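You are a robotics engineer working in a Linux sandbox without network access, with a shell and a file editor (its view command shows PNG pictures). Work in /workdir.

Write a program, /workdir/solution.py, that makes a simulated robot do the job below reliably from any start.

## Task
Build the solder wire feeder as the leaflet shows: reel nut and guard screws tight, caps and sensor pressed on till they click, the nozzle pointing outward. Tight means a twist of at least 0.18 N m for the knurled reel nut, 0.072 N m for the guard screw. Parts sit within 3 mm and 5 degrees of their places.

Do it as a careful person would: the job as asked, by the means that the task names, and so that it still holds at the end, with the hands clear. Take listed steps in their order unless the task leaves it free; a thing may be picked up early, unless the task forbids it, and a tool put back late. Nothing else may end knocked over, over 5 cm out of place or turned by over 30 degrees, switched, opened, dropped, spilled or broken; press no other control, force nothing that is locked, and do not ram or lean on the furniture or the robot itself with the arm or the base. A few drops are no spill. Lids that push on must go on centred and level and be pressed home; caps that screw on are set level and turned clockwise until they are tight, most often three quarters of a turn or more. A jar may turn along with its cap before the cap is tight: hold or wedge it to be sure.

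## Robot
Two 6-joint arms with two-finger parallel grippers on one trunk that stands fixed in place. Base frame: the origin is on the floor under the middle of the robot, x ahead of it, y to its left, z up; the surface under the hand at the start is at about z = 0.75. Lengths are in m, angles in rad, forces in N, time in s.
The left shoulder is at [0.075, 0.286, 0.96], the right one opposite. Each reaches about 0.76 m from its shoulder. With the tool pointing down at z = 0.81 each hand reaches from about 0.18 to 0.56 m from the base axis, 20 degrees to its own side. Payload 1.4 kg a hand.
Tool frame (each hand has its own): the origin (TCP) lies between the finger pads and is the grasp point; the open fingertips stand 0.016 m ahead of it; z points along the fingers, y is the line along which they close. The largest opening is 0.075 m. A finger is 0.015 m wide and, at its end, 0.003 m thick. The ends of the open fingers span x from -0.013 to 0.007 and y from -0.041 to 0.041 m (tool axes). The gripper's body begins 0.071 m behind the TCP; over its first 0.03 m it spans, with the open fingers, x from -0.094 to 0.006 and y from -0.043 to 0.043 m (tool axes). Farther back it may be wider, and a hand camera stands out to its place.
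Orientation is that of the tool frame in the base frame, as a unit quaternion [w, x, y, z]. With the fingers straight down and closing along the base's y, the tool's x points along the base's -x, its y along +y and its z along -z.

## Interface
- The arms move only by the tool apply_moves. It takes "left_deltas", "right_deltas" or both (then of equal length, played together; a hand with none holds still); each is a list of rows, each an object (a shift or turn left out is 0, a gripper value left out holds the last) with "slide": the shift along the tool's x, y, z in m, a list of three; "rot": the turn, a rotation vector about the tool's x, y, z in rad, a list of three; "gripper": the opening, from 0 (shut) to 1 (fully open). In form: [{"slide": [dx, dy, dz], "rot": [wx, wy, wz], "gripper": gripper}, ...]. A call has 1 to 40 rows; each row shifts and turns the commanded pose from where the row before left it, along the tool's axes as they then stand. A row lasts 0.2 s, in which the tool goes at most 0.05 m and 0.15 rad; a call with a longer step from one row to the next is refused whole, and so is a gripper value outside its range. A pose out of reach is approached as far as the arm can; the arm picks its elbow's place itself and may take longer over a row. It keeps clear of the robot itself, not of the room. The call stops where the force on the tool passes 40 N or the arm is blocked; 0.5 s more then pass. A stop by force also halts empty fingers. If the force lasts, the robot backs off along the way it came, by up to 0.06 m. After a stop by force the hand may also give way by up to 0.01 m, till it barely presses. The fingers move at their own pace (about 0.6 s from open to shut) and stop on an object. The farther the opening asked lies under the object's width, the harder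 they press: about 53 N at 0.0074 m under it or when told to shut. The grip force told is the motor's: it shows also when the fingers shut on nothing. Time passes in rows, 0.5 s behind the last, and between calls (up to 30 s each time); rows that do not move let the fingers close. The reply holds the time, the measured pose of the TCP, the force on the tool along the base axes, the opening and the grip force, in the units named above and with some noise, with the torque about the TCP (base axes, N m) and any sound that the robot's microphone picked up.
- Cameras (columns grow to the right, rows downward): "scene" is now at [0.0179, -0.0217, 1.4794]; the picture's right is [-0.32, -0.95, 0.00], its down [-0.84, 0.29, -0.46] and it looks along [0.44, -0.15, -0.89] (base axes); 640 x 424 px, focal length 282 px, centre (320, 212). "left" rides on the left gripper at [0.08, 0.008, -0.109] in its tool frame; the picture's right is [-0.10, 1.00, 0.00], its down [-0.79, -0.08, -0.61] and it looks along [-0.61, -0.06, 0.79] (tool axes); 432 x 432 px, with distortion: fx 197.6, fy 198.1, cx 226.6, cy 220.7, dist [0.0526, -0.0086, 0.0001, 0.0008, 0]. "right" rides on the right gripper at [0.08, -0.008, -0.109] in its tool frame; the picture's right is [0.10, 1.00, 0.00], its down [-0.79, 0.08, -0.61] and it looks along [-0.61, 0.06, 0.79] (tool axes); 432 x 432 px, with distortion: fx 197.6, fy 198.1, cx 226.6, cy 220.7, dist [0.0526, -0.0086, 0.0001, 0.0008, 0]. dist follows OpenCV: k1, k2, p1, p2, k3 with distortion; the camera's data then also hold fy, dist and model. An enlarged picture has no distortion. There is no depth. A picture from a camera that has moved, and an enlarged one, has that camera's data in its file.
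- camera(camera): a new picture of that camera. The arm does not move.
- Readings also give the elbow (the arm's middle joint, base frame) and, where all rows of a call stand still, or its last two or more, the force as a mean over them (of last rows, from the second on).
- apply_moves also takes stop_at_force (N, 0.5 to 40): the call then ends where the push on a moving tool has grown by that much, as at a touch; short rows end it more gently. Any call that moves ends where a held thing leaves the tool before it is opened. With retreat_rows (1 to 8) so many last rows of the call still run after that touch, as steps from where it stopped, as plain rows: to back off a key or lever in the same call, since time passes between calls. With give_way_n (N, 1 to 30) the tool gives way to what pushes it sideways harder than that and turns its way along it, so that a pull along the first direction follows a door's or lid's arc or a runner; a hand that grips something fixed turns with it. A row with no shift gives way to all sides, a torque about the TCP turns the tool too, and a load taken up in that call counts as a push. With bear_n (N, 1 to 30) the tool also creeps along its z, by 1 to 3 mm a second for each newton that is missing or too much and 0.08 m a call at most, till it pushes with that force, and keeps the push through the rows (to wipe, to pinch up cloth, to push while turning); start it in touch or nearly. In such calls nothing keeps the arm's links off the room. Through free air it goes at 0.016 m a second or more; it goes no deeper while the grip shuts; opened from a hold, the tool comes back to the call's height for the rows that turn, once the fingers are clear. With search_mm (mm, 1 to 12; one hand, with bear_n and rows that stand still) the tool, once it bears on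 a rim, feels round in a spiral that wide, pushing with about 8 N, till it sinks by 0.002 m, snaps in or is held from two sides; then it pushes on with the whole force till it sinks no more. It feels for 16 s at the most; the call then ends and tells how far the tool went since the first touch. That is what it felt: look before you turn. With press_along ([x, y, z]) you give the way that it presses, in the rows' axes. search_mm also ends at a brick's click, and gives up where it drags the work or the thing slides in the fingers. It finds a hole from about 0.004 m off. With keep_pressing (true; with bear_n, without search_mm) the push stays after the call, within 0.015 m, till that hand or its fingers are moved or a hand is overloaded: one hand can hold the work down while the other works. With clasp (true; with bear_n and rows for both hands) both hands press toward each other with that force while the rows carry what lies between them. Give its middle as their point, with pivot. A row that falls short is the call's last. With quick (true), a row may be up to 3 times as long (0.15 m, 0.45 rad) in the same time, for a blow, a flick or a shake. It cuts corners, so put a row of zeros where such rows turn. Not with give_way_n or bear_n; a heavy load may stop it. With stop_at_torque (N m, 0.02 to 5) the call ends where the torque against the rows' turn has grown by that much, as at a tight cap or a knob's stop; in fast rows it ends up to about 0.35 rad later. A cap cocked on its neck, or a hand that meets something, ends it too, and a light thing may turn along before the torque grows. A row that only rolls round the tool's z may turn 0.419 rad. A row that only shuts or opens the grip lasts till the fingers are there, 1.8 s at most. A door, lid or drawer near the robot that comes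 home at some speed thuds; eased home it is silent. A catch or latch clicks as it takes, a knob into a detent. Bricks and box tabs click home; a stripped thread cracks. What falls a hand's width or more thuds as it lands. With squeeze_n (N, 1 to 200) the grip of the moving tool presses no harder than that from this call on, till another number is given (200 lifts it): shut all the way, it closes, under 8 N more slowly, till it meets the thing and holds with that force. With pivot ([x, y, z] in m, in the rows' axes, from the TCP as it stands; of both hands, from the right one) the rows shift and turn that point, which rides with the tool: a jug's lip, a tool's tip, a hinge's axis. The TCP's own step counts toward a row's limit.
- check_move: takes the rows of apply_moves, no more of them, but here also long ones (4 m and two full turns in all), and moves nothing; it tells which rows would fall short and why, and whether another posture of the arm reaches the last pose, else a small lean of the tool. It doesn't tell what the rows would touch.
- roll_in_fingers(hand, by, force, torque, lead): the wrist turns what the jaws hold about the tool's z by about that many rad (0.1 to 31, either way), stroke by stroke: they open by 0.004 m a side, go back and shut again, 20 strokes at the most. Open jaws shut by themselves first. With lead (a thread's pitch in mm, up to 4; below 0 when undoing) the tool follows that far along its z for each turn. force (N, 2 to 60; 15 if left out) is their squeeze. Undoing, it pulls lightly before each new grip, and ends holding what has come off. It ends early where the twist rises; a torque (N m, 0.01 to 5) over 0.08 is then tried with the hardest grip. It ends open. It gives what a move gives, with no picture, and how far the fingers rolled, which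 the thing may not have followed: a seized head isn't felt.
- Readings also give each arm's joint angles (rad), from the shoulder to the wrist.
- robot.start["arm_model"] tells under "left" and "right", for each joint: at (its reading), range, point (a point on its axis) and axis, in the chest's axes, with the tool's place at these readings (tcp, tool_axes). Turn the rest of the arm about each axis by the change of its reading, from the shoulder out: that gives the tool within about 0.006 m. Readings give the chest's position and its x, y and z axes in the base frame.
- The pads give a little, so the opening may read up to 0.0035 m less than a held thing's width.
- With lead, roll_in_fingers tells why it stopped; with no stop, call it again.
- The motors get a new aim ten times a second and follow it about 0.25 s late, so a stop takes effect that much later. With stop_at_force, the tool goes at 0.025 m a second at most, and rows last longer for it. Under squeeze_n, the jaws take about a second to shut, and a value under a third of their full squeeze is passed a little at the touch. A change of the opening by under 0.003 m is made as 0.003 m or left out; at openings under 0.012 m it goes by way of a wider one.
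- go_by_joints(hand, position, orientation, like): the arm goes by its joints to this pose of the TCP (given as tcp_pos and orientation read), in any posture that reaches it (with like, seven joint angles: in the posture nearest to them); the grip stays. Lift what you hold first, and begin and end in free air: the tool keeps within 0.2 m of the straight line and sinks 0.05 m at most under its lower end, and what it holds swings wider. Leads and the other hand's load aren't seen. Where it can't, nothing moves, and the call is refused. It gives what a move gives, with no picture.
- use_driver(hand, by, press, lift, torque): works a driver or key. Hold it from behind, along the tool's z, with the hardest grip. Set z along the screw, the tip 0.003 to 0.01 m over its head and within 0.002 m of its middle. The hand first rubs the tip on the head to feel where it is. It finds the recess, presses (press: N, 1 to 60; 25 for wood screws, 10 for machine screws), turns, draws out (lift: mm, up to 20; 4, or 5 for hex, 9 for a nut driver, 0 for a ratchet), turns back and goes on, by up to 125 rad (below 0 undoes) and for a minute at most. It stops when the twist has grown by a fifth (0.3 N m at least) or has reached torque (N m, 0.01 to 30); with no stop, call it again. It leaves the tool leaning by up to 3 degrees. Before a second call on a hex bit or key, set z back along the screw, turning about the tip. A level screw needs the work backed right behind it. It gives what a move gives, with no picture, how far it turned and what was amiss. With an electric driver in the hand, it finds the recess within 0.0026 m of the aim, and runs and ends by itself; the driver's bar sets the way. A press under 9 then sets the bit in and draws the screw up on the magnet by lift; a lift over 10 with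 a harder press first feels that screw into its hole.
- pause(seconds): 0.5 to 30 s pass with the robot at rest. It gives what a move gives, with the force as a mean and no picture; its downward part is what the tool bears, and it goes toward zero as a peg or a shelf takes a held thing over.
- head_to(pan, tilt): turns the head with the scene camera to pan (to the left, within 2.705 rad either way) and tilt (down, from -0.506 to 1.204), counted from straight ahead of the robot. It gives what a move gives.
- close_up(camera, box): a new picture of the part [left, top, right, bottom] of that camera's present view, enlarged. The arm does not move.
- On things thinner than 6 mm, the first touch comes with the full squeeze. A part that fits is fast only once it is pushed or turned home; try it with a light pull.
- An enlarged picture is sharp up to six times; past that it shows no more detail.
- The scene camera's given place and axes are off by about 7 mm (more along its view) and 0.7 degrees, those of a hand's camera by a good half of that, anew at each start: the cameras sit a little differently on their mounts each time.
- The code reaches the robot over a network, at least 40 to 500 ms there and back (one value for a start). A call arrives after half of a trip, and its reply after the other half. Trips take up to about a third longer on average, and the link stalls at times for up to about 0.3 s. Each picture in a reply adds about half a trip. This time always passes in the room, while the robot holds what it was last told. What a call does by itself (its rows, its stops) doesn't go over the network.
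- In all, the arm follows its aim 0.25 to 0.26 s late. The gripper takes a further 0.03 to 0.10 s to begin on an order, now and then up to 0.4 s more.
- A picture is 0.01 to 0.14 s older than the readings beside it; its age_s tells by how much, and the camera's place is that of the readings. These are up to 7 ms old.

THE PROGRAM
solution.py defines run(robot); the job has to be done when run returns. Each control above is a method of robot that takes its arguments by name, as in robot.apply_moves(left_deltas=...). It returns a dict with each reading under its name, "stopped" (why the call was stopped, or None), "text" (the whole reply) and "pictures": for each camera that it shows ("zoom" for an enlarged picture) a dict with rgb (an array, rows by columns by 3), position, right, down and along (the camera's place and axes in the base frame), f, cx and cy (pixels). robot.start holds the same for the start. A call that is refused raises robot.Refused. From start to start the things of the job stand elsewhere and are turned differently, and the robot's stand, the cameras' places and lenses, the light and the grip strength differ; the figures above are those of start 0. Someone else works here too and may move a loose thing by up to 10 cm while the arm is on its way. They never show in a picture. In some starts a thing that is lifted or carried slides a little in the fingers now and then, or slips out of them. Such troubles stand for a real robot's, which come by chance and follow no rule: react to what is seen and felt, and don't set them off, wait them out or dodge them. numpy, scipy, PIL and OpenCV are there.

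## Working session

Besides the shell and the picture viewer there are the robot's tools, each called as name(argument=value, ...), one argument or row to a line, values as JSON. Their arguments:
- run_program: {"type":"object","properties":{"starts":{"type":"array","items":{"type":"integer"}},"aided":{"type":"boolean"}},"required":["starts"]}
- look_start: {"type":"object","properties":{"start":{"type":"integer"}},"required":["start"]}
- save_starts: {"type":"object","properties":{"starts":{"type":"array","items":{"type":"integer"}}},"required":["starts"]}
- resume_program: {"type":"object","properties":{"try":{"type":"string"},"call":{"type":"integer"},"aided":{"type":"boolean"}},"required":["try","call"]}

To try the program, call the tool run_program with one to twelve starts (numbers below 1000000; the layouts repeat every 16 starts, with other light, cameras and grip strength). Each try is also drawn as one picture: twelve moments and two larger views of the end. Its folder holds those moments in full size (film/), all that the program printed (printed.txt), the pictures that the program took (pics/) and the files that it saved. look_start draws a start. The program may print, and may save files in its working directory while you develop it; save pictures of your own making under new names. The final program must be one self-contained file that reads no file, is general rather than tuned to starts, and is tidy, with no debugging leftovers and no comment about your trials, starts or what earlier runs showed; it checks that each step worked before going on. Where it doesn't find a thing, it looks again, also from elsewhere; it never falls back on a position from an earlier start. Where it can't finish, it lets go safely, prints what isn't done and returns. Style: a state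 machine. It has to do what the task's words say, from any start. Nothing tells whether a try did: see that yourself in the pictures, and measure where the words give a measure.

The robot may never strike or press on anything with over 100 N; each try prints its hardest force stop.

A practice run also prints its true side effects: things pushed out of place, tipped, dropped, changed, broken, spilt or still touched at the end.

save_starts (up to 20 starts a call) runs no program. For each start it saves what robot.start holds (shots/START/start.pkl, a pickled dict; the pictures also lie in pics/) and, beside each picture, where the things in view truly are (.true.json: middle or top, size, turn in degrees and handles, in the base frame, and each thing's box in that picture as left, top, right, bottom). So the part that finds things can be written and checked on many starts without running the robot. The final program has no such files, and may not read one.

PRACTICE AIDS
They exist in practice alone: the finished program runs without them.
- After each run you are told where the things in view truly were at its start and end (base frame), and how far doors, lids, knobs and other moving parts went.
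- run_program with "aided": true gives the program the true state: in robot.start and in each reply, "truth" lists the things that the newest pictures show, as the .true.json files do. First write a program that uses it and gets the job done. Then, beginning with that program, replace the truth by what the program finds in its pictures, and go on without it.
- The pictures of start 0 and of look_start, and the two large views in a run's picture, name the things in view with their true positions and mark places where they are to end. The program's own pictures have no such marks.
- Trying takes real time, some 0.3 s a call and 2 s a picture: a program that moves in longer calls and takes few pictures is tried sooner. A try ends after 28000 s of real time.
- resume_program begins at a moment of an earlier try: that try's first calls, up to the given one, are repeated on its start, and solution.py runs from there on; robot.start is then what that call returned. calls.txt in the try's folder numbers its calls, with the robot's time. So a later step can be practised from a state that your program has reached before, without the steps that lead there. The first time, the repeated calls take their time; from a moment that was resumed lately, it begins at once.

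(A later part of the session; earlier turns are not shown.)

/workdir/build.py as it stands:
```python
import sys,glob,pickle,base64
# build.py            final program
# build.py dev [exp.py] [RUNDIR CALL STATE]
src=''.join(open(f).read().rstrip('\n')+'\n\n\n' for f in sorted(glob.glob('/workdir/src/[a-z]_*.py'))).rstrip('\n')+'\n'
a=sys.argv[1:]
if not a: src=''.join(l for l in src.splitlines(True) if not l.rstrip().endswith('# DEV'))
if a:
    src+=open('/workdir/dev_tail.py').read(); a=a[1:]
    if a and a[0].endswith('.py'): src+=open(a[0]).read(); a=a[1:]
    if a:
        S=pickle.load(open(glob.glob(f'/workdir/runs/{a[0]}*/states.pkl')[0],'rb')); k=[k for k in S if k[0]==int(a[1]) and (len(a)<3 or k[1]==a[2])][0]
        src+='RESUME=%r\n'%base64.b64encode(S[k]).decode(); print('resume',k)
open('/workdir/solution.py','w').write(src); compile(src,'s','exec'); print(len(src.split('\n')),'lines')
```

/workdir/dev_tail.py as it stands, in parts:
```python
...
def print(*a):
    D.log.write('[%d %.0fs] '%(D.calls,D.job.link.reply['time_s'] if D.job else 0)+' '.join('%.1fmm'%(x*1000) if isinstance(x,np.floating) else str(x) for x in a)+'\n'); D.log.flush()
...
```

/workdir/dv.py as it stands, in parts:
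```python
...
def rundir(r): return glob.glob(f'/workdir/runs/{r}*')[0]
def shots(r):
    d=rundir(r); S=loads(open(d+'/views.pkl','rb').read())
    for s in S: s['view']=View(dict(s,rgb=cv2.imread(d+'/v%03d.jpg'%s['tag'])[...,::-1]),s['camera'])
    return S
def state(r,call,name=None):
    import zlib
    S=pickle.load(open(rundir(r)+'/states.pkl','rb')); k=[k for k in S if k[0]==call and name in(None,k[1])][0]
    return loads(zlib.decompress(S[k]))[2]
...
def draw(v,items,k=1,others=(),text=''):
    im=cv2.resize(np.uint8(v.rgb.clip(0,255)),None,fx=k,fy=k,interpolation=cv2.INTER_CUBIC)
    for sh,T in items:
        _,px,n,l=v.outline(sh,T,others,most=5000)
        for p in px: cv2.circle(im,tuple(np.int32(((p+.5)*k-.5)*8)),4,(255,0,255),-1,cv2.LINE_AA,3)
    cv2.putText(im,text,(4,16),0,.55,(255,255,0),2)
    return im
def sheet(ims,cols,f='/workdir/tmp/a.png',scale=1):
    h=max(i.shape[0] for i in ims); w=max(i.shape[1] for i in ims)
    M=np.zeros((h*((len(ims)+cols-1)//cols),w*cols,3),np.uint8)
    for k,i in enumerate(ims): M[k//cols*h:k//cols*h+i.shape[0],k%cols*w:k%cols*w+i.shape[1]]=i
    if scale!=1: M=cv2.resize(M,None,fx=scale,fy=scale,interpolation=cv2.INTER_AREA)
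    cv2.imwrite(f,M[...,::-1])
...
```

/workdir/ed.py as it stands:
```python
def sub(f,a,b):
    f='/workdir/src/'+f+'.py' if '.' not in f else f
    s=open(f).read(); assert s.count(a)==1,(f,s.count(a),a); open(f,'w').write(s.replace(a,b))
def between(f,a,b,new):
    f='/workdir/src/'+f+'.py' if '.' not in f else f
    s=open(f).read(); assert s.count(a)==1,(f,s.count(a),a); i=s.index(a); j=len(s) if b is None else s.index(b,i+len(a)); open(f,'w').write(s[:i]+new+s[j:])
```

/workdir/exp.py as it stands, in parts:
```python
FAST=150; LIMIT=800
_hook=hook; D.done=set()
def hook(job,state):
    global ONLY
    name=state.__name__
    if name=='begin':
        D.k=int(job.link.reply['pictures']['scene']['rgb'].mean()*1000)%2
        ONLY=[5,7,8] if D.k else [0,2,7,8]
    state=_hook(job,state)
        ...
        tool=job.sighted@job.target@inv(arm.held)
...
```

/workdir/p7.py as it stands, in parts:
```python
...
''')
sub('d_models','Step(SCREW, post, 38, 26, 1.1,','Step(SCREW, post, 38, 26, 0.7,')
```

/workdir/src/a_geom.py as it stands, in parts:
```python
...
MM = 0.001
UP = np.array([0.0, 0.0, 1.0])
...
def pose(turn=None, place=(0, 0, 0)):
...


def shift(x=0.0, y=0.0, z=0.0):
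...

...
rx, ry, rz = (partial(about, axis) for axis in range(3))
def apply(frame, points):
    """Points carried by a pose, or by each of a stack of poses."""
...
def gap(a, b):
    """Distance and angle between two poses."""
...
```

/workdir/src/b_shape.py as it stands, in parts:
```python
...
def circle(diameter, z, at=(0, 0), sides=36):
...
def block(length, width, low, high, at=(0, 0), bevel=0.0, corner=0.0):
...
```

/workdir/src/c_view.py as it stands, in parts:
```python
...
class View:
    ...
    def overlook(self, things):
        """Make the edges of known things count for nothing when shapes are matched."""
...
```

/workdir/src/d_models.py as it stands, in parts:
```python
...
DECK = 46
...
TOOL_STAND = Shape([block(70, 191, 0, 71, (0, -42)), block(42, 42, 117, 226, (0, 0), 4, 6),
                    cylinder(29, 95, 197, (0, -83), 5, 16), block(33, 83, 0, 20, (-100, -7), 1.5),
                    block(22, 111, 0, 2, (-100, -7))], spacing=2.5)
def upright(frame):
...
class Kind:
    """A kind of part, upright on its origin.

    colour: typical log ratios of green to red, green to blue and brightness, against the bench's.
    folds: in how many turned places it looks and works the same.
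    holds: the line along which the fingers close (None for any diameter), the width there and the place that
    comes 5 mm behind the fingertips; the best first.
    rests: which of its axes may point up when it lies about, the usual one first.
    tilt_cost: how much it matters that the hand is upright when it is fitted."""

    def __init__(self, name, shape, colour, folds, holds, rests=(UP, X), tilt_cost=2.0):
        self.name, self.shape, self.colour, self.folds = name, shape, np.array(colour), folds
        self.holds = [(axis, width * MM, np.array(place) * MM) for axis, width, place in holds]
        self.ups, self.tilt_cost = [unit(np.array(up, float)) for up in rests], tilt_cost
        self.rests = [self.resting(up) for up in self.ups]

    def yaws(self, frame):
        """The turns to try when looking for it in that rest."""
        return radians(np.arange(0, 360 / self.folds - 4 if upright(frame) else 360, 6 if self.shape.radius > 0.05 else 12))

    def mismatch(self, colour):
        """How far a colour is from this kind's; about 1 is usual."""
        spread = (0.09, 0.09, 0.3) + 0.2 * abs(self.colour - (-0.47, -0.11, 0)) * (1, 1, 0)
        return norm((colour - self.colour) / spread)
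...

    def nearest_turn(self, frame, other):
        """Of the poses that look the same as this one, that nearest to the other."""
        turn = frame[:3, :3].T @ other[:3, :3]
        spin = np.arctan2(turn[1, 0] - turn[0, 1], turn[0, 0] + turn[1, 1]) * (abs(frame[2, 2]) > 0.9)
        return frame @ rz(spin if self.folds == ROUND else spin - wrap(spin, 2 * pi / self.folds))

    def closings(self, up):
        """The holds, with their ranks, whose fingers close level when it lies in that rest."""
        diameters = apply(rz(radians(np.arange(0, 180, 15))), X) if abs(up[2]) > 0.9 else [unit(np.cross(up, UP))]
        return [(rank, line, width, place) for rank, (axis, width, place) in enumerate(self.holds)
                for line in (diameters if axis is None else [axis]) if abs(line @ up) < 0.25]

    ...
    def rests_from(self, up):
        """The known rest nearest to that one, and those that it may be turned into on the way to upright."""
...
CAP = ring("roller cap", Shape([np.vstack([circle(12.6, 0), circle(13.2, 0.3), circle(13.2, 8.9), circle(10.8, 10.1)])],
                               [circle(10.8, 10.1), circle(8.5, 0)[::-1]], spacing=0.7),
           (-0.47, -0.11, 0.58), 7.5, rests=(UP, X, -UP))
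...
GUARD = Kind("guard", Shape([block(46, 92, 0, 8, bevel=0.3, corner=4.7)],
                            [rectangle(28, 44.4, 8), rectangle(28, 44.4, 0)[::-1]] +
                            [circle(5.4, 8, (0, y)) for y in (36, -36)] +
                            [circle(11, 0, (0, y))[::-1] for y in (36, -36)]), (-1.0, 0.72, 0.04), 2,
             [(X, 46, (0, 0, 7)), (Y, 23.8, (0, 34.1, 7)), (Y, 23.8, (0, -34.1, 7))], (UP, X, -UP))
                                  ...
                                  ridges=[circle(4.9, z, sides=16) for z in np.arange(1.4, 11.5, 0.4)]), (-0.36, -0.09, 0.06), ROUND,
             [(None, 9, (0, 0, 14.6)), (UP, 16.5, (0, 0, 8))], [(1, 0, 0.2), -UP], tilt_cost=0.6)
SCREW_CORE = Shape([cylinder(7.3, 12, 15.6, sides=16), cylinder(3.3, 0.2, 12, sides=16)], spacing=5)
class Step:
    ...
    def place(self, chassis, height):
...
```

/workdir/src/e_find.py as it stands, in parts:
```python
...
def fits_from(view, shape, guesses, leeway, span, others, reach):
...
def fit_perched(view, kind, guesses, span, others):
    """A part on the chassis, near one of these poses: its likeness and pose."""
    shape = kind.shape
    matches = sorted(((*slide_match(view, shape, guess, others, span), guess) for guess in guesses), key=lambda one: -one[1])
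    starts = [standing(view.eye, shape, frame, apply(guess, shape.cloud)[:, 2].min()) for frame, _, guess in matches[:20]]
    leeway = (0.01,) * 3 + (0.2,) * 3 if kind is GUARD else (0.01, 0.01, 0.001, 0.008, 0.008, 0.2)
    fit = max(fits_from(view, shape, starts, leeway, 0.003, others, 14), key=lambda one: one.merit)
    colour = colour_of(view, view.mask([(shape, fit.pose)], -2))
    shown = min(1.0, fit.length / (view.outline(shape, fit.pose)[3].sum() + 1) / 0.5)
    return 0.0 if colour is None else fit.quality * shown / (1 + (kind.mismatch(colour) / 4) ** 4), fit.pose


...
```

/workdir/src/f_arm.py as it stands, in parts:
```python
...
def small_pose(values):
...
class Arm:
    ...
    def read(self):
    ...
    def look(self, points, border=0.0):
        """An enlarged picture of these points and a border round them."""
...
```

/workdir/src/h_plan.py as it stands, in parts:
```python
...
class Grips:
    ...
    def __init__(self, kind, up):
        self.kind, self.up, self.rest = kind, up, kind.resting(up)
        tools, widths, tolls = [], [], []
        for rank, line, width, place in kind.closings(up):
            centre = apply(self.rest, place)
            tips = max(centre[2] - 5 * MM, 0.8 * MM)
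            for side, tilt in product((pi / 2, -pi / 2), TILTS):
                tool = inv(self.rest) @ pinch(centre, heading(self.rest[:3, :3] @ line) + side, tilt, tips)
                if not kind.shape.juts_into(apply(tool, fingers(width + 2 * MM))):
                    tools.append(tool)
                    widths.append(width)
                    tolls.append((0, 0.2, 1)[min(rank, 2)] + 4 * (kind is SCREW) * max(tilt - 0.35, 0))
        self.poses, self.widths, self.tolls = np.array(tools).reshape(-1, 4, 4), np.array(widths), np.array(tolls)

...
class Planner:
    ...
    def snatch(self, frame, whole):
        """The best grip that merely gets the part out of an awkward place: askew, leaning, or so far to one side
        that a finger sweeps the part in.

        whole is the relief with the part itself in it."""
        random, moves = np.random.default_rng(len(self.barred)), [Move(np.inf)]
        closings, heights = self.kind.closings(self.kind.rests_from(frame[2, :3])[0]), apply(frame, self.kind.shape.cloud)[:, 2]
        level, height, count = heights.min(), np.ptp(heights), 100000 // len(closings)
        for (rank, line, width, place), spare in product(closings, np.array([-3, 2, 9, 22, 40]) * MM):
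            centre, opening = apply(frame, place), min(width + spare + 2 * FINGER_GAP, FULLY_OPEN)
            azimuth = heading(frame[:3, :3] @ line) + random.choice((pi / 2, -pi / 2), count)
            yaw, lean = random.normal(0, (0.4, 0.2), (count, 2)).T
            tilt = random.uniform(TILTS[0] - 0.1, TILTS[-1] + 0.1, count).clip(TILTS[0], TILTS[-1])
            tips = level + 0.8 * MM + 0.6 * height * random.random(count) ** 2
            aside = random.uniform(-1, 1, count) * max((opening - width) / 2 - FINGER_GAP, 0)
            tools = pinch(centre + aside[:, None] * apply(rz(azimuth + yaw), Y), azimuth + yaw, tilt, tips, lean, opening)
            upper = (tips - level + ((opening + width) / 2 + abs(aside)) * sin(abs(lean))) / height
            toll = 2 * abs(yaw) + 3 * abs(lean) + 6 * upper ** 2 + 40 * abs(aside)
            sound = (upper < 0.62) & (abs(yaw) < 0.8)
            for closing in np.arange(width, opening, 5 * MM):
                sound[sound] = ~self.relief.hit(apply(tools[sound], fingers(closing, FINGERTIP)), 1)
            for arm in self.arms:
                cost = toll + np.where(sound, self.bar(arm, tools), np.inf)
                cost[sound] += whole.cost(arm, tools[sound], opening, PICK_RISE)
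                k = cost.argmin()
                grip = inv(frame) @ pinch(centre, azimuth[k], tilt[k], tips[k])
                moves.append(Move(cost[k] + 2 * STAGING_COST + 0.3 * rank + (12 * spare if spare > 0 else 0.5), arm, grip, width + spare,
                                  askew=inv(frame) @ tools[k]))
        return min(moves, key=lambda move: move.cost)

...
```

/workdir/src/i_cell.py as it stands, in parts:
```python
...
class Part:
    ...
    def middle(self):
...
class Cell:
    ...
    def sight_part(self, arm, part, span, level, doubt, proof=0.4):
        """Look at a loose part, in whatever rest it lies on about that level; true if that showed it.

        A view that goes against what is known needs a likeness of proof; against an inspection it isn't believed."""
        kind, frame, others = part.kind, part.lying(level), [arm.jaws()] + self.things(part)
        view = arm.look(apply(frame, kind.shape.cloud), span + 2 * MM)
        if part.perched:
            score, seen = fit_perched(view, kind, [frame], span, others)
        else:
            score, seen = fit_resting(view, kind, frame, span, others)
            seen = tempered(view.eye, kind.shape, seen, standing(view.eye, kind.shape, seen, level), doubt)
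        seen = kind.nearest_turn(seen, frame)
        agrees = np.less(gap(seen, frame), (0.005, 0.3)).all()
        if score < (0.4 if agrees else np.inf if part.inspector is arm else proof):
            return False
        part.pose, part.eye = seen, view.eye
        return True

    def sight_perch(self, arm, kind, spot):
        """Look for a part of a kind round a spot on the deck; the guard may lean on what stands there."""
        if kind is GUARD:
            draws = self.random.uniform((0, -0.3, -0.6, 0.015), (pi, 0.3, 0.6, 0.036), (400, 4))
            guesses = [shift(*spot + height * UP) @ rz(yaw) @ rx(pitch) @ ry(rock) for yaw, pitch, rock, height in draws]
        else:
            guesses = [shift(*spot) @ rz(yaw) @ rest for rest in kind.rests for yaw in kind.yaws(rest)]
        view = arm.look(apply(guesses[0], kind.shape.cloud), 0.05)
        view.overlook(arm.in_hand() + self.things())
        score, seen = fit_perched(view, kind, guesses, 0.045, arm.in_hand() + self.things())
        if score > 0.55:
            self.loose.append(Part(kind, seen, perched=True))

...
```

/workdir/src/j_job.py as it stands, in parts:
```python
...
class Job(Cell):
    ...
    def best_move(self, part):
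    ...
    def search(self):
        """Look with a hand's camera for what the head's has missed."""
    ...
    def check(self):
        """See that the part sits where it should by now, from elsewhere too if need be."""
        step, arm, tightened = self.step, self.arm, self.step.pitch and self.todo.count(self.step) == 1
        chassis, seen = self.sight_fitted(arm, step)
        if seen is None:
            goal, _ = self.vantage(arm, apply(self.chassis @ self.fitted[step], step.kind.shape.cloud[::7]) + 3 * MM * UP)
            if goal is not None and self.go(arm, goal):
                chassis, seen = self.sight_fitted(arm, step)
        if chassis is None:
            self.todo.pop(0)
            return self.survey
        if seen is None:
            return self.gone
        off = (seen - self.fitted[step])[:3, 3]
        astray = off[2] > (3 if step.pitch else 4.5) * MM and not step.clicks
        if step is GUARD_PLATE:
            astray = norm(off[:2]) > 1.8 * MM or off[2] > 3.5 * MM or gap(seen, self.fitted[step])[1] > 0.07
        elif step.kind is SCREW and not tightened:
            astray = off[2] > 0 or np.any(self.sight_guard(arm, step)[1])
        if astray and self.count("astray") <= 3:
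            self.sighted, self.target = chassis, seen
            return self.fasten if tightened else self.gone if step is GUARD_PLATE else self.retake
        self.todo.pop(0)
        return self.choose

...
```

View /workdir/tmp/a.png

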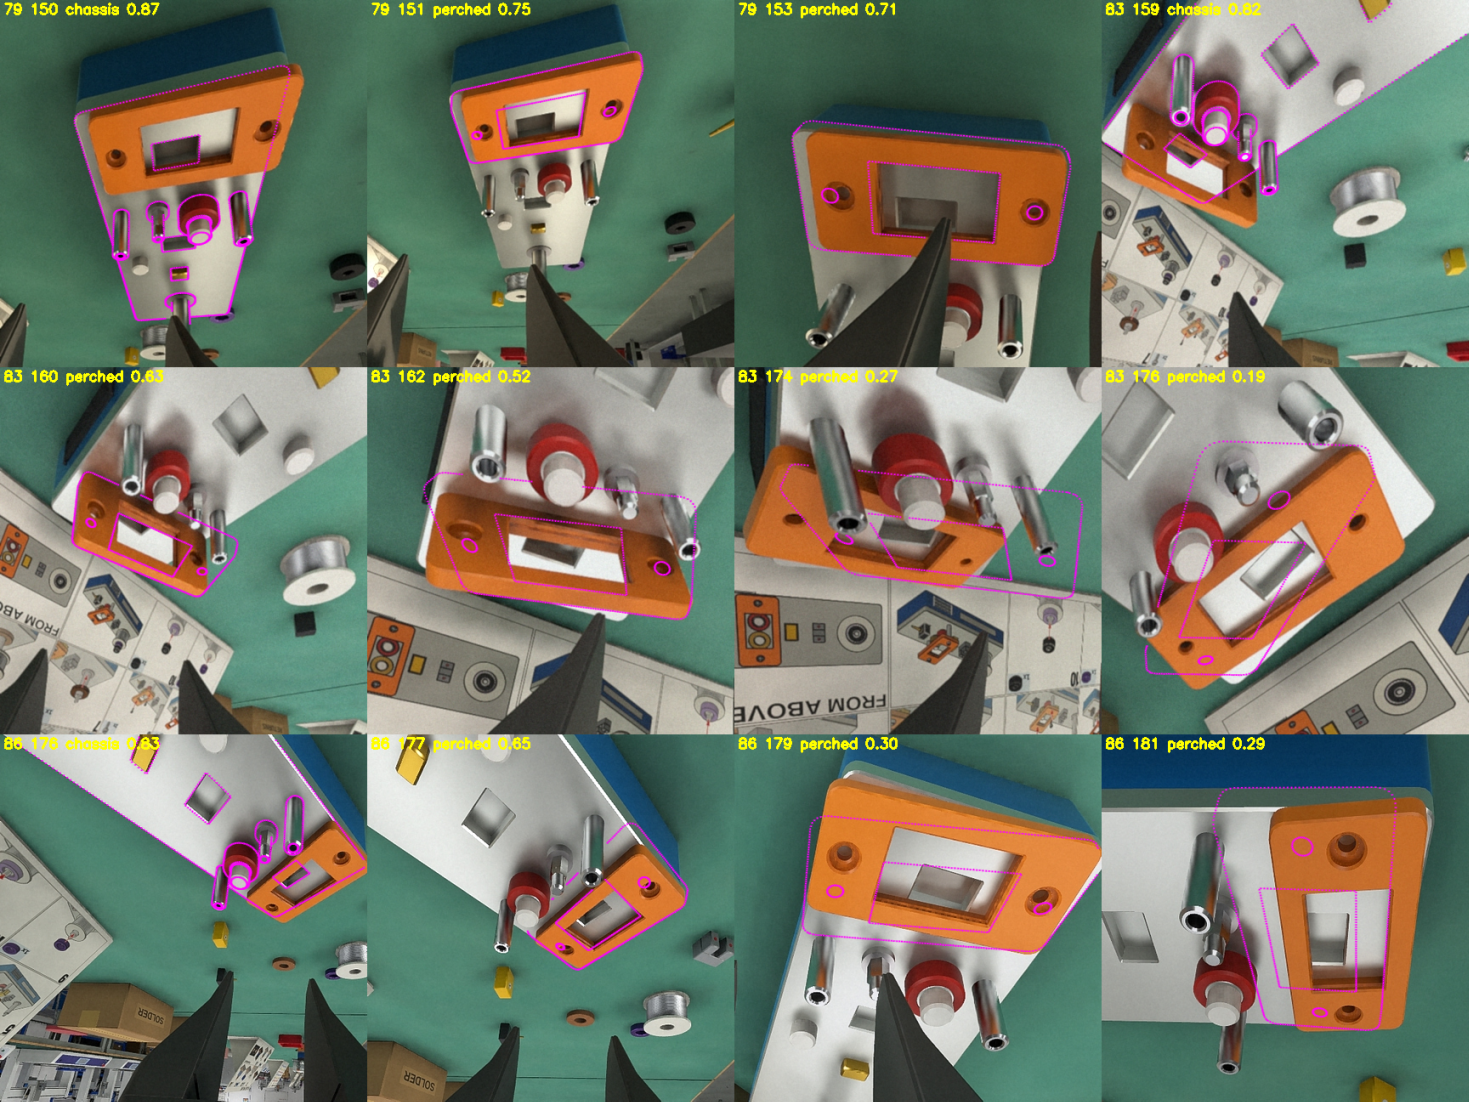

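```bash
cd /workdir && export OMP_NUM_THREADS=1 && cat > p10.py <<'EOF'
from ed import *
sub('d_models','block(33, 83, 0, 20, (-100, -7), 1.5)','block(33, 83, 0, 18, (-100, -7), 1.5)')
sub('d_models','''    tilt_cost: how much it matters that the hand is upright when it is fitted."""

    def __init__(self, name, shape, colour, folds, holds, rests=(UP, X), tilt_cost=2.0):
        self.name, self.shape, self.colour, self.folds = name, shape, np.array(colour), folds
        self.holds = [(axis, width * MM, np.array(place) * MM) for axis, width, place in holds]
''','''    tilt_cost: how much it matters that the hand is upright when it is fitted.
    makeshifts: holds that only serve to get it out of an awkward place."""

    def __init__(self, name, shape, colour, folds, holds, rests=(UP, X), tilt_cost=2.0, makeshifts=()):
        self.name, self.shape, self.colour, self.folds = name, shape, np.array(colour), folds
        self.holds, self.makeshifts = ([(axis, width * MM, np.array(place) * MM) for axis, width, place in some]
                                       for some in (holds, makeshifts))
''')
sub('d_models','''    def closings(self, up):
        """The holds, with their ranks, whose fingers close level when it lies in that rest."""''','''    def closings(self, up, holds):
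        """Those of the holds, with their ranks, whose fingers close level when it lies in that rest."""''')
sub('d_models','in enumerate(self.holds)','in enumerate(holds)')
sub('d_models','''[(1, 0, 0.2), -UP], tilt_cost=0.6)''','''[(1, 0, 0.2), -UP], tilt_cost=0.6,
             makeshifts=[(None, 4.9, (0, 0, 4.5))])''')
sub('h_plan','in kind.closings(up):','in kind.closings(up, kind.holds):')
sub('h_plan','''        closings, heights = self.kind.closings(self.kind.rests_from(frame[2, :3])[0]), apply(frame, self.kind.shape.cloud)[:, 2]
''','''        closings = self.kind.closings(self.kind.rests_from(frame[2, :3])[0], self.kind.makeshifts + self.kind.holds)
        heights = apply(frame, self.kind.shape.cloud)[:, 2]
''')
between('i_cell','''        if kind is GUARD:
            draws''','''        view = arm.look(apply(guesses[0]''','''        guesses = [shift(*spot) @ rz(yaw) @ rest for rest in kind.rests for yaw in kind.yaws(rest)]
        if kind is GUARD:
            draws = self.random.uniform((0, -0.3, -0.6, 0.015), (pi, 0.3, 0.6, 0.036), (400, 4))
            guesses += [shift(*spot + height * UP) @ rz(yaw) @ rx(pitch) @ ry(rock) for yaw, pitch, rock, height in draws]
''')
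sub('i_cell','''        view = arm.look(apply(guesses[0], kind.shape.cloud), 0.05)
''','''        view = arm.look(circle(2 * kind.shape.radius + 0.08, spot[2] + 0.02, spot, 12))
''')
sub('i_cell','''        if score > 0.55:
            self.loose''','''        if score > 0.6:
            self.loose''')
sub('i_cell','''            score, seen = fit_perched(view, kind, [frame], span, others)
''','''            shaken = self.random.normal(0, (0.004,) * 3 + (0.12,) * 3, (60 * (kind is GUARD), 6))
            score, seen = fit_perched(view, kind, [frame] + [frame @ small_pose(one) for one in shaken], span, others)
''')
EOF
PYTHONPATH=. python p10.py; cat > t63.py <<'EOF'
from dv import *
import time
random=np.random.default_rng(0); ims=[]
for run,kindname,tags in (('041_start79','guard',(148,151,153)),('041_start83','guard',(160,190)),('041_start86','guard',(177,179)),('041_start83','cap',(160,190)),('041_start86','cap',(177,)),('041_start79','cap',(148,151))):
    S=shots(run); kind=GUARD if kindname=='guard' else CAP
    for s in [s for s in S if s['name']=='perched' and s['tag'] in tags]:
        job=state(run,max(k[0] for k in pickle.load(open(rundir(run)+'/states.pkl','rb')) if k[0]<=s['tag']))
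        v=s['view']; t=time.time(); others=s['others']
        if s['tag'] in(153,179):
            frame=s['start']; shaken = random.normal(0, (0.004,) * 3 + (0.12,) * 3, (60 * (kind is GUARD), 6))
            q,T=fit_perched(v, kind, [frame] + [frame @ small_pose(one) for one in shaken], .014, others)
        else:
            spot=apply(job.chassis,np.array(((90 if s['tag']==151 else 46) if kind is GUARD else -20,0,DECK))*MM)
            guesses = [shift(*spot) @ rz(yaw) @ rest for rest in kind.rests for yaw in kind.yaws(rest)]
            if kind is GUARD:
                draws = random.uniform((0, -0.3, -0.6, 0.015), (pi, 0.3, 0.6, 0.036), (400, 4))
                guesses += [shift(*spot + height * UP) @ rz(yaw) @ rx(pitch) @ ry(rock) for yaw, pitch, rock, height in draws]
            v.overlook(others); q,T=fit_perched(v,kind,guesses,.045,others)
        print(run,s['tag'],kind.name,'%.2f'%q,apply(inv(job.chassis)@T,kind.shape.middle)*1000,'tilt %.0f'%degrees(np.arccos(T[2,2])),'%.1fs'%(time.time()-t))
        ims.append(draw(v,[(kind.shape,T)],others=others,text='%d %.2f'%(s['tag'],q)))
sheet(ims,4,scale=.75)
EOF
python t63.py; grep -h -A3 "CHECK" runs/03[368]*/log.txt | grep -B1 -A1 "seated" | head -0; python - <<'EOF'
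import re,glob
z=[]
for f in sorted(glob.glob('/workdir/runs/03[368]*/log.txt')):
    L=open(f).read().split('\n'); cur=None; last=None
    for l in L:
        if 'PICK ' in l: cur='guard [' in l
        if cur and 'seated' in l: z.append((f[14:25],re.search(r'seated (\S+) \[(.*?)\]',l).groups()))
for x in z: print(x[0],x[1][0],x[1][1].split()[2],end=' | ')
EOF
```

```text
041_start79 148 guard 0.18 [72.3 -2.  79.8] tilt 4 21.9s
041_start79 151 guard 0.78 [92.7 -5.6 49.5] tilt 179 21.6s
041_start79 153 guard 0.93 [91.5 -7.1 49.7] tilt 1 7.1s
041_start83 160 guard 0.82 [73.6  0.1 67.3] tilt 91 22.1s
041_start83 190 guard 0.99 [85.3 -7.4 47.7] tilt 0 20.1s
041_start86 177 guard 0.63 [74.2 15.1 64.5] tilt 12 18.9s
041_start86 179 guard 0.93 [93.6  4.9 48.7] tilt 1 6.9s
041_start83 160 roller cap 0.81 [-4.2 26.9 53.5] tilt 0 3.0s
041_start83 190 roller cap 0.74 [-4.1 27.8 51.7] tilt 180 2.9s
041_start86 177 roller cap 0.56 [ 6.   4.2 53.7] tilt 90 2.9s
041_start79 148 roller cap 0.70 [-3.4 30.2 53.1] tilt 90 2.9s
041_start79 151 roller cap 0.69 [-5.9 30.5 51. ] tilt 0 2.7s
033_start64 0.97 -0.5 | 033_start67 0.91 -1. | 033_start68 0.89 -0.9 | 033_start69 0.93 0.5 | 036_start70 0.80 -0.4 | 036_start71 0.78 -0.7 | 036_start72 0.71 -0.6 | 036_start80 0.87 -0.7 | 038_start73 0.77 -1. | 038_start75 0.86 -1.3 | 038_start77 0.87 -1.3 | 038_start78 0.82 -0.7 | 
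```

View /workdir/tmp/a.png

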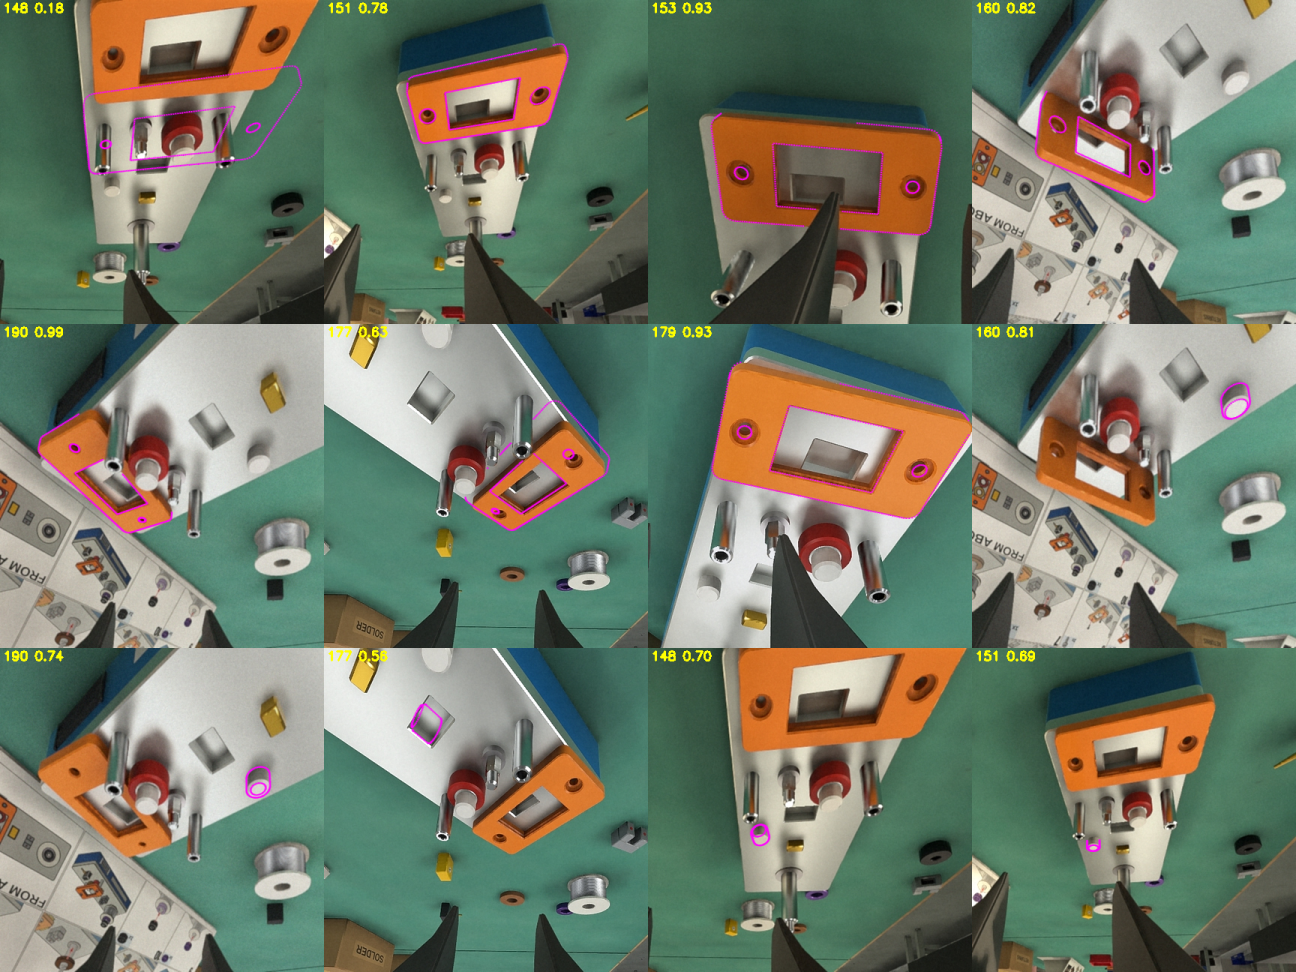

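```bash
cd /workdir && export OMP_NUM_THREADS=1 && cat > p11.py <<'EOF'
from ed import *
sub('d_models','''    def nearest_turn(self''','''    def lying_at(self, spot):
        """The poses to try when looking for it on a level spot."""
        return [shift(*spot) @ rz(yaw) @ rest for rest in self.rests for yaw in self.yaws(rest)]

    def nearest_turn(self''')
sub('i_cell','''        guesses = [shift(*spot) @ rz(yaw) @ rest for rest in kind.rests for yaw in kind.yaws(rest)]
''','''        guesses = kind.lying_at(spot)
''')
sub('i_cell','''            score, seen = fit_perched(view, kind, [frame] + [frame @ small_pose(one) for one in shaken], span, others)
''','''            guesses = [frame @ small_pose(one) for one in shaken] + kind.lying_at((*part.middle[:2], level + DECK * MM))
            score, seen = fit_perched(view, kind, guesses, span, others)
''')
sub('e_find','''    fit = max(fits_from(view, shape, starts, leeway, 0.003, others, 14), key=lambda one: one.merit)
''','''    fit = max(fits_from(view, shape, starts, leeway, 0.003, others, 14),
              key=lambda one: one.merit * (1 if kind is GUARD or upright(one.pose) else 0.88))
''')
sub('j_job','off[2] > 3.5 * MM or gap(seen','off[2] > 2.2 * MM or gap(seen')
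EOF
PYTHONPATH=. python p11.py; cat > t64.py <<'EOF'
from dv import *
import time
job=state('041_start86',214,'pick'); p=job.part
t=time.time(); m=job.best_move(p); print(m.cost,m.width,degrees(gap(m.askew,m.grip)[1]),time.time()-t)
job=state('041_start86',29,'pick'); m=job.best_move(job.part); print(m.cost)
# dry call of sight_part / sight_perch with a stored view
S=shots('041_start83'); job=state('041_start83',190,'pick'); s=[s for s in S if s['tag']==192][0]
arm=job.arm; arm.look=lambda *a,**k: s['view']
t=time.time(); print(job.sight_part(arm,job.part,.014,job.level+MM,.0035),(inv(job.chassis)@job.part.pose)[:3,3]*1000,time.time()-t)
s=[s for s in S if s['tag']==160 and s['name']=='perched'][0]
job.sight_perch(arm,CAP,apply(job.chassis,np.array((-20,0,DECK))*MM)); p=job.loose[-1]; print(p.kind.name,(inv(job.chassis)@p.pose)[:3,3]*1000,p.pose[2,2])
print(job.sight_part(arm,p,.014,job.level+MM,.0035),(inv(job.chassis)@p.pose)[:3,3]*1000,p.pose[2,2]); m=job.best_move(p); print(m.cost,m.askew)
EOF
python t64.py; python build.py dev; cp -r src tmp/src_042
```

```text
7.629445341653185 0.013900000000000003 35.56069706049792 3.7797446250915527
0.6395376209513204
True [83.9 -8.3 44.8] 10.801334381103516
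roller cap [-4.4 27.  48.4] 0.9999995667143798
True [-3.9 28.5 46.7] 0.9999998647618759
0.13399964066837156 None
2581 lines
```

run_program(
  starts=[102,95,97,99],
)

```text
start 102: the program ran to its end; ended at 1836 s after 731 calls; force stops 23, the hardest at 60 N; side effects: none; picture: runs/042_start102/film.png
truly, at the start (base frame, m): feeder chassis middle [0.56, -0.227, 0.806], turned 125.0 degrees; brake disc middle [0.554, 0.08, 0.754], turned -107.0 degrees; solder wire reel middle [0.44, 0.046, 0.768], turned 127.0 degrees; reel collar middle [0.467, 0.122, 0.755], turned 167.0 degrees; drive roller middle [0.373, -0.179, 0.756], turned 31.0 degrees; pinch roller middle [0.327, -0.286, 0.756], turned -45.0 degrees; inlet guide middle [0.624, -0.033, 0.764], turned 176.0 degrees; outlet nozzle middle [0.667, 0.111, 0.764], turned 169.0 degrees; roller guard middle [0.4, -0.537, 0.754], turned 140.0 degrees; knurled reel nut middle [0.356, -0.115, 0.757], turned -168.0 degrees; roller cap middle [0.412, -0.365, 0.755], turned -82.0 degrees; roller cap middle [0.405, -0.309, 0.755], turned 14.0 degrees; wire sensor middle [0.412, -0.062, 0.758], turned 57.0 degrees; guard screw middle [0.469, -0.487, 0.753], turned 119.0 degrees; guard screw middle [0.562, -0.451, 0.753], turned 154.0 degrees; electric cross screwdriver middle [0.614, -0.42, 0.909], turned -90.0 degrees
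truly, at the end (base frame, m): feeder chassis middle [0.561, -0.227, 0.806], turned 124.0 degrees; brake disc middle [0.604, -0.289, 0.802], turned -163.0 degrees; solder wire reel middle [0.603, -0.29, 0.824], turned 86.0 degrees; reel collar middle [0.603, -0.289, 0.847], turned 126.0 degrees; drive roller middle [0.524, -0.196, 0.806], turned 64.0 degrees; inlet guide middle [0.555, -0.219, 0.802], turned 124.0 degrees; outlet nozzle middle [0.507, -0.148, 0.802], turned 124.0 degrees; roller guard middle [0.535, -0.189, 0.83], turned 124.0 degrees; knurled reel nut middle [0.603, -0.289, 0.859], turned -100.0 degrees; wire sensor middle [0.574, -0.246, 0.807], turned 124.0 degrees
truly, parts that move: electric cross screwdriver shaft turns from 0 (shut) to 360 (open) degrees: -0 at the start, -0 to -0 on the way, -0 at the end; way bar (green end pushed in: it drives in; red: o slides from -5 (shut) to 5 (open) mm: 5 at the start, 5 to 5 on the way, 5 at the end
["the guard screw can't be picked up"] left 0 calls 731 sim 1836s real 3446s

start 95: the program ran to its end; ended at 2830 s after 1111 calls; force stops 1, the hardest at 40 N; side effects: none; picture: runs/042_start95/film.png
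truly, at the start (base frame, m): feeder chassis middle [0.454, -0.034, 0.806], turned -90.0 degrees; brake disc middle [0.413, 0.32, 0.754], turned -156.0 degrees; solder wire reel middle [0.488, 0.219, 0.768], turned -16.0 degrees; reel collar middle [0.403, 0.164, 0.755], turned 115.0 degrees; drive roller middle [0.31, -0.192, 0.756], turned -165.0 degrees; pinch roller middle [0.381, -0.232, 0.756], turned 38.0 degrees; inlet guide middle [0.54, 0.285, 0.764], turned 41.0 degrees; outlet nozzle middle [0.315, -0.073, 0.764], turned 39.0 degrees; roller guard middle [0.312, -0.346, 0.754], turned 123.0 degrees; knurled reel nut middle [0.296, 0.071, 0.757], turned -43.0 degrees; roller cap middle [0.536, -0.07, 0.755], turned 177.0 degrees; roller cap middle [0.564, 0.042, 0.755], turned -45.0 degrees; wire sensor middle [0.268, 0.143, 0.758], turned -75.0 degrees; guard screw middle [0.577, -0.14, 0.753], turned -167.0 degrees; guard screw middle [0.413, -0.401, 0.753], turned -97.0 degrees; cross screwdriver middle [0.565, -0.353, 0.851], turned -90.0 degrees
truly, at the end (base frame, m): feeder chassis middle [0.454, -0.034, 0.806], turned -90.0 degrees; brake disc middle [0.413, 0.32, 0.754], turned -156.0 degrees; solder wire reel middle [0.488, 0.219, 0.768], turned -16.0 degrees; reel collar middle [0.403, 0.164, 0.755], turned 115.0 degrees; pinch roller middle [0.442, -0.08, 0.806], turned 33.0 degrees; inlet guide middle [0.454, -0.045, 0.802], turned 90.0 degrees; outlet nozzle middle [0.322, -0.142, 0.764], turned -39.0 degrees; roller guard middle [0.312, -0.346, 0.754], turned 123.0 degrees; knurled reel nut middle [0.296, 0.071, 0.757], turned -43.0 degrees; roller cap middle [0.326, -0.117, 0.755], turned -68.0 degrees; wire sensor middle [0.304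, -0.026, 0.773], turned -29.0 degrees; guard screw middle [0.577, -0.14, 0.753], turned -167.0 degrees; guard screw middle [0.413, -0.401, 0.753], turned -97.0 degrees
truly, parts that move: way bar (green end pushed in: it drives in; red: o slides from -5 (shut) to 5 (open) mm: 5 at the start, 5 to 5 on the way, 5 at the end
["the chassis or the drive roller isn't found", "the chassis or the roller cap isn't found", "the chassis or the sensor isn't found", "the chassis or the nozzle isn't found"] left 11 calls 1111 sim 2830s real 6585s

start 97: the program ran to its end; ended at 1721 s after 689 calls; force stops 0; side effects: none; picture: runs/042_start97/film.png
truly, at the start (base frame, m): feeder chassis middle [0.465, -0.18, 0.806], turned 81.0 degrees; brake disc middle [0.677, -0.137, 0.754], turned 67.0 degrees; solder wire reel middle [0.686, 0.119, 0.768], turned -75.0 degrees; reel collar middle [0.35, -0.238, 0.755], turned -167.0 degrees; drive roller middle [0.367, -0.494, 0.756], turned -8.0 degrees; pinch roller middle [0.53, -0.524, 0.756], turned -30.0 degrees; inlet guide middle [0.639, -0.248, 0.764], turned -133.0 degrees; outlet nozzle middle [0.592, -0.033, 0.764], turned -91.0 degrees; roller guard middle [0.435, -0.414, 0.754], turned -90.0 degrees; knurled reel nut middle [0.402, -0.016, 0.757], turned 50.0 degrees; roller cap middle [0.575, -0.54, 0.755], turned -172.0 degrees; roller cap middle [0.72, -0.204, 0.755], turned 130.0 degrees; wire sensor middle [0.459, 0.102, 0.758], turned -141.0 degrees; guard screw middle [0.422, -0.348, 0.753], turned 155.0 degrees; electric cross screwdriver middle [0.664, -0.42, 0.909], turned -90.0 degrees; way bar (green end pushed in: it drives in; red: o middle [0.659, -0.42, 0.858],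 slid to 0.005 (shut -0.005, open 0.005)
truly, at the end (base frame, m): feeder chassis middle [0.465, -0.18, 0.806], turned 81.0 degrees; solder wire reel middle [0.453, -0.255, 0.824], turned -98.0 degrees; reel collar middle [0.454, -0.256, 0.847], turned -176.0 degrees; pinch roller middle [0.484, -0.137, 0.806], turned -8.0 degrees; inlet guide middle [0.466, -0.17, 0.802], turned -99.0 degrees; outlet nozzle middle [0.479, -0.086, 0.802], turned 81.0 degrees; roller guard middle [0.472, -0.135, 0.83], turned -99.0 degrees; knurled reel nut middle [0.453, -0.255, 0.859], turned -1.0 degrees; wire sensor middle [0.461, -0.204, 0.807], turned 82.0 degrees; guard screw middle [0.507, -0.14, 0.83], turned 171.0 degrees
truly, parts that move: way bar (green end pushed in: it drives in; red: o slides from -5 (shut) to 5 (open) mm: 5 at the start, 5 to 5 on the way, 5 at the end; electric cross screwdriver shaft turns from 0 (shut) to 360 (open) degrees: -0 at the start, -0 to -0 on the way, -0 at the end
[] left 0 calls 689 sim 1721s real 3536s

start 99: the program ran to its end; ended at 1956 s after 679 calls; force stops 0; side effects: none; picture: runs/042_start99/film.png
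truly, at the start (base frame, m): feeder chassis middle [0.445, -0.145, 0.806], turned -1.0 degrees; brake disc middle [0.354, 0.034, 0.754], turned 12.0 degrees; solder wire reel middle [0.484, 0.037, 0.768], turned 86.0 degrees; reel collar middle [0.359, -0.037, 0.755], turned -1.0 degrees; drive roller middle [0.296, -0.375, 0.756], turned -90.0 degrees; pinch roller middle [0.494, -0.229, 0.756], turned 65.0 degrees; inlet guide middle [0.456, 0.246, 0.764], turned -26.0 degrees; outlet nozzle middle [0.539, 0.154, 0.764], turned 64.0 degrees; roller guard middle [0.241, -0.409, 0.754], turned -5.0 degrees; knurled reel nut middle [0.269, -0.009, 0.757], turned 165.0 degrees; roller cap middle [0.362, -0.265, 0.755], turned -124.0 degrees; roller cap middle [0.422, -0.433, 0.755], turned -102.0 degrees; wire sensor middle [0.368, 0.105, 0.758], turned 51.0 degrees; guard screw middle [0.224, -0.17, 0.753], turned 109.0 degrees; guard screw middle [0.413, 0.051, 0.753], turned 123.0 degrees; electric cross screwdriver middle [0.514, -0.32, 0.909], turned -90.0 degrees
truly, at the end (base frame, m): feeder chassis middle [0.445, -0.145, 0.806], turned -1.0 degrees; brake disc middle [0.369, -0.144, 0.802], turned 72.0 degrees; solder wire reel middle [0.369, -0.144, 0.824], turned 71.0 degrees; reel collar middle [0.369, -0.144, 0.847], turned -31.0 degrees; pinch roller middle [0.491, -0.158, 0.806], turned 59.0 degrees; inlet guide middle [0.455, -0.145, 0.802], turned 179.0 degrees; outlet nozzle middle [0.541, -0.147, 0.802], turned -1.0 degrees; roller guard middle [0.491, -0.146, 0.83], turned 179.0 degrees; knurled reel nut middle [0.369, -0.144, 0.859], turned 149.0 degrees; roller cap middle [0.491, -0.134, 0.817], turned -57.0 degrees; roller cap middle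 [0.491, -0.158, 0.817], turned 46.0 degrees; wire sensor middle [0.421, -0.145, 0.807], turned -1.0 degrees; guard screw middle [0.49, -0.182, 0.83], turned -143.0 degrees; cross screwdriver middle [0.515, -0.403, 0.851], turned -90.0 degrees; electric cross screwdriver middle [0.514, -0.32, 0.909], turned -90.0 degrees; way bar (green end pushed in: it drives in; red: o middle [0.509, -0.32, 0.858], slid to 0.005 (shut -0.005, open 0.005)
truly, parts that move: way bar (green end pushed in: it drives in; red: o slides from -5 (shut) to 5 (open) mm: 5 at the start, 5 to 5 on the way, 5 at the end; electric cross screwdriver shaft turns from 0 (shut) to 360 (open) degrees: -0 at the start, -0 to -0 on the way, -0 at the end
[] left 0 calls 679 sim 1955s real 4133s
```

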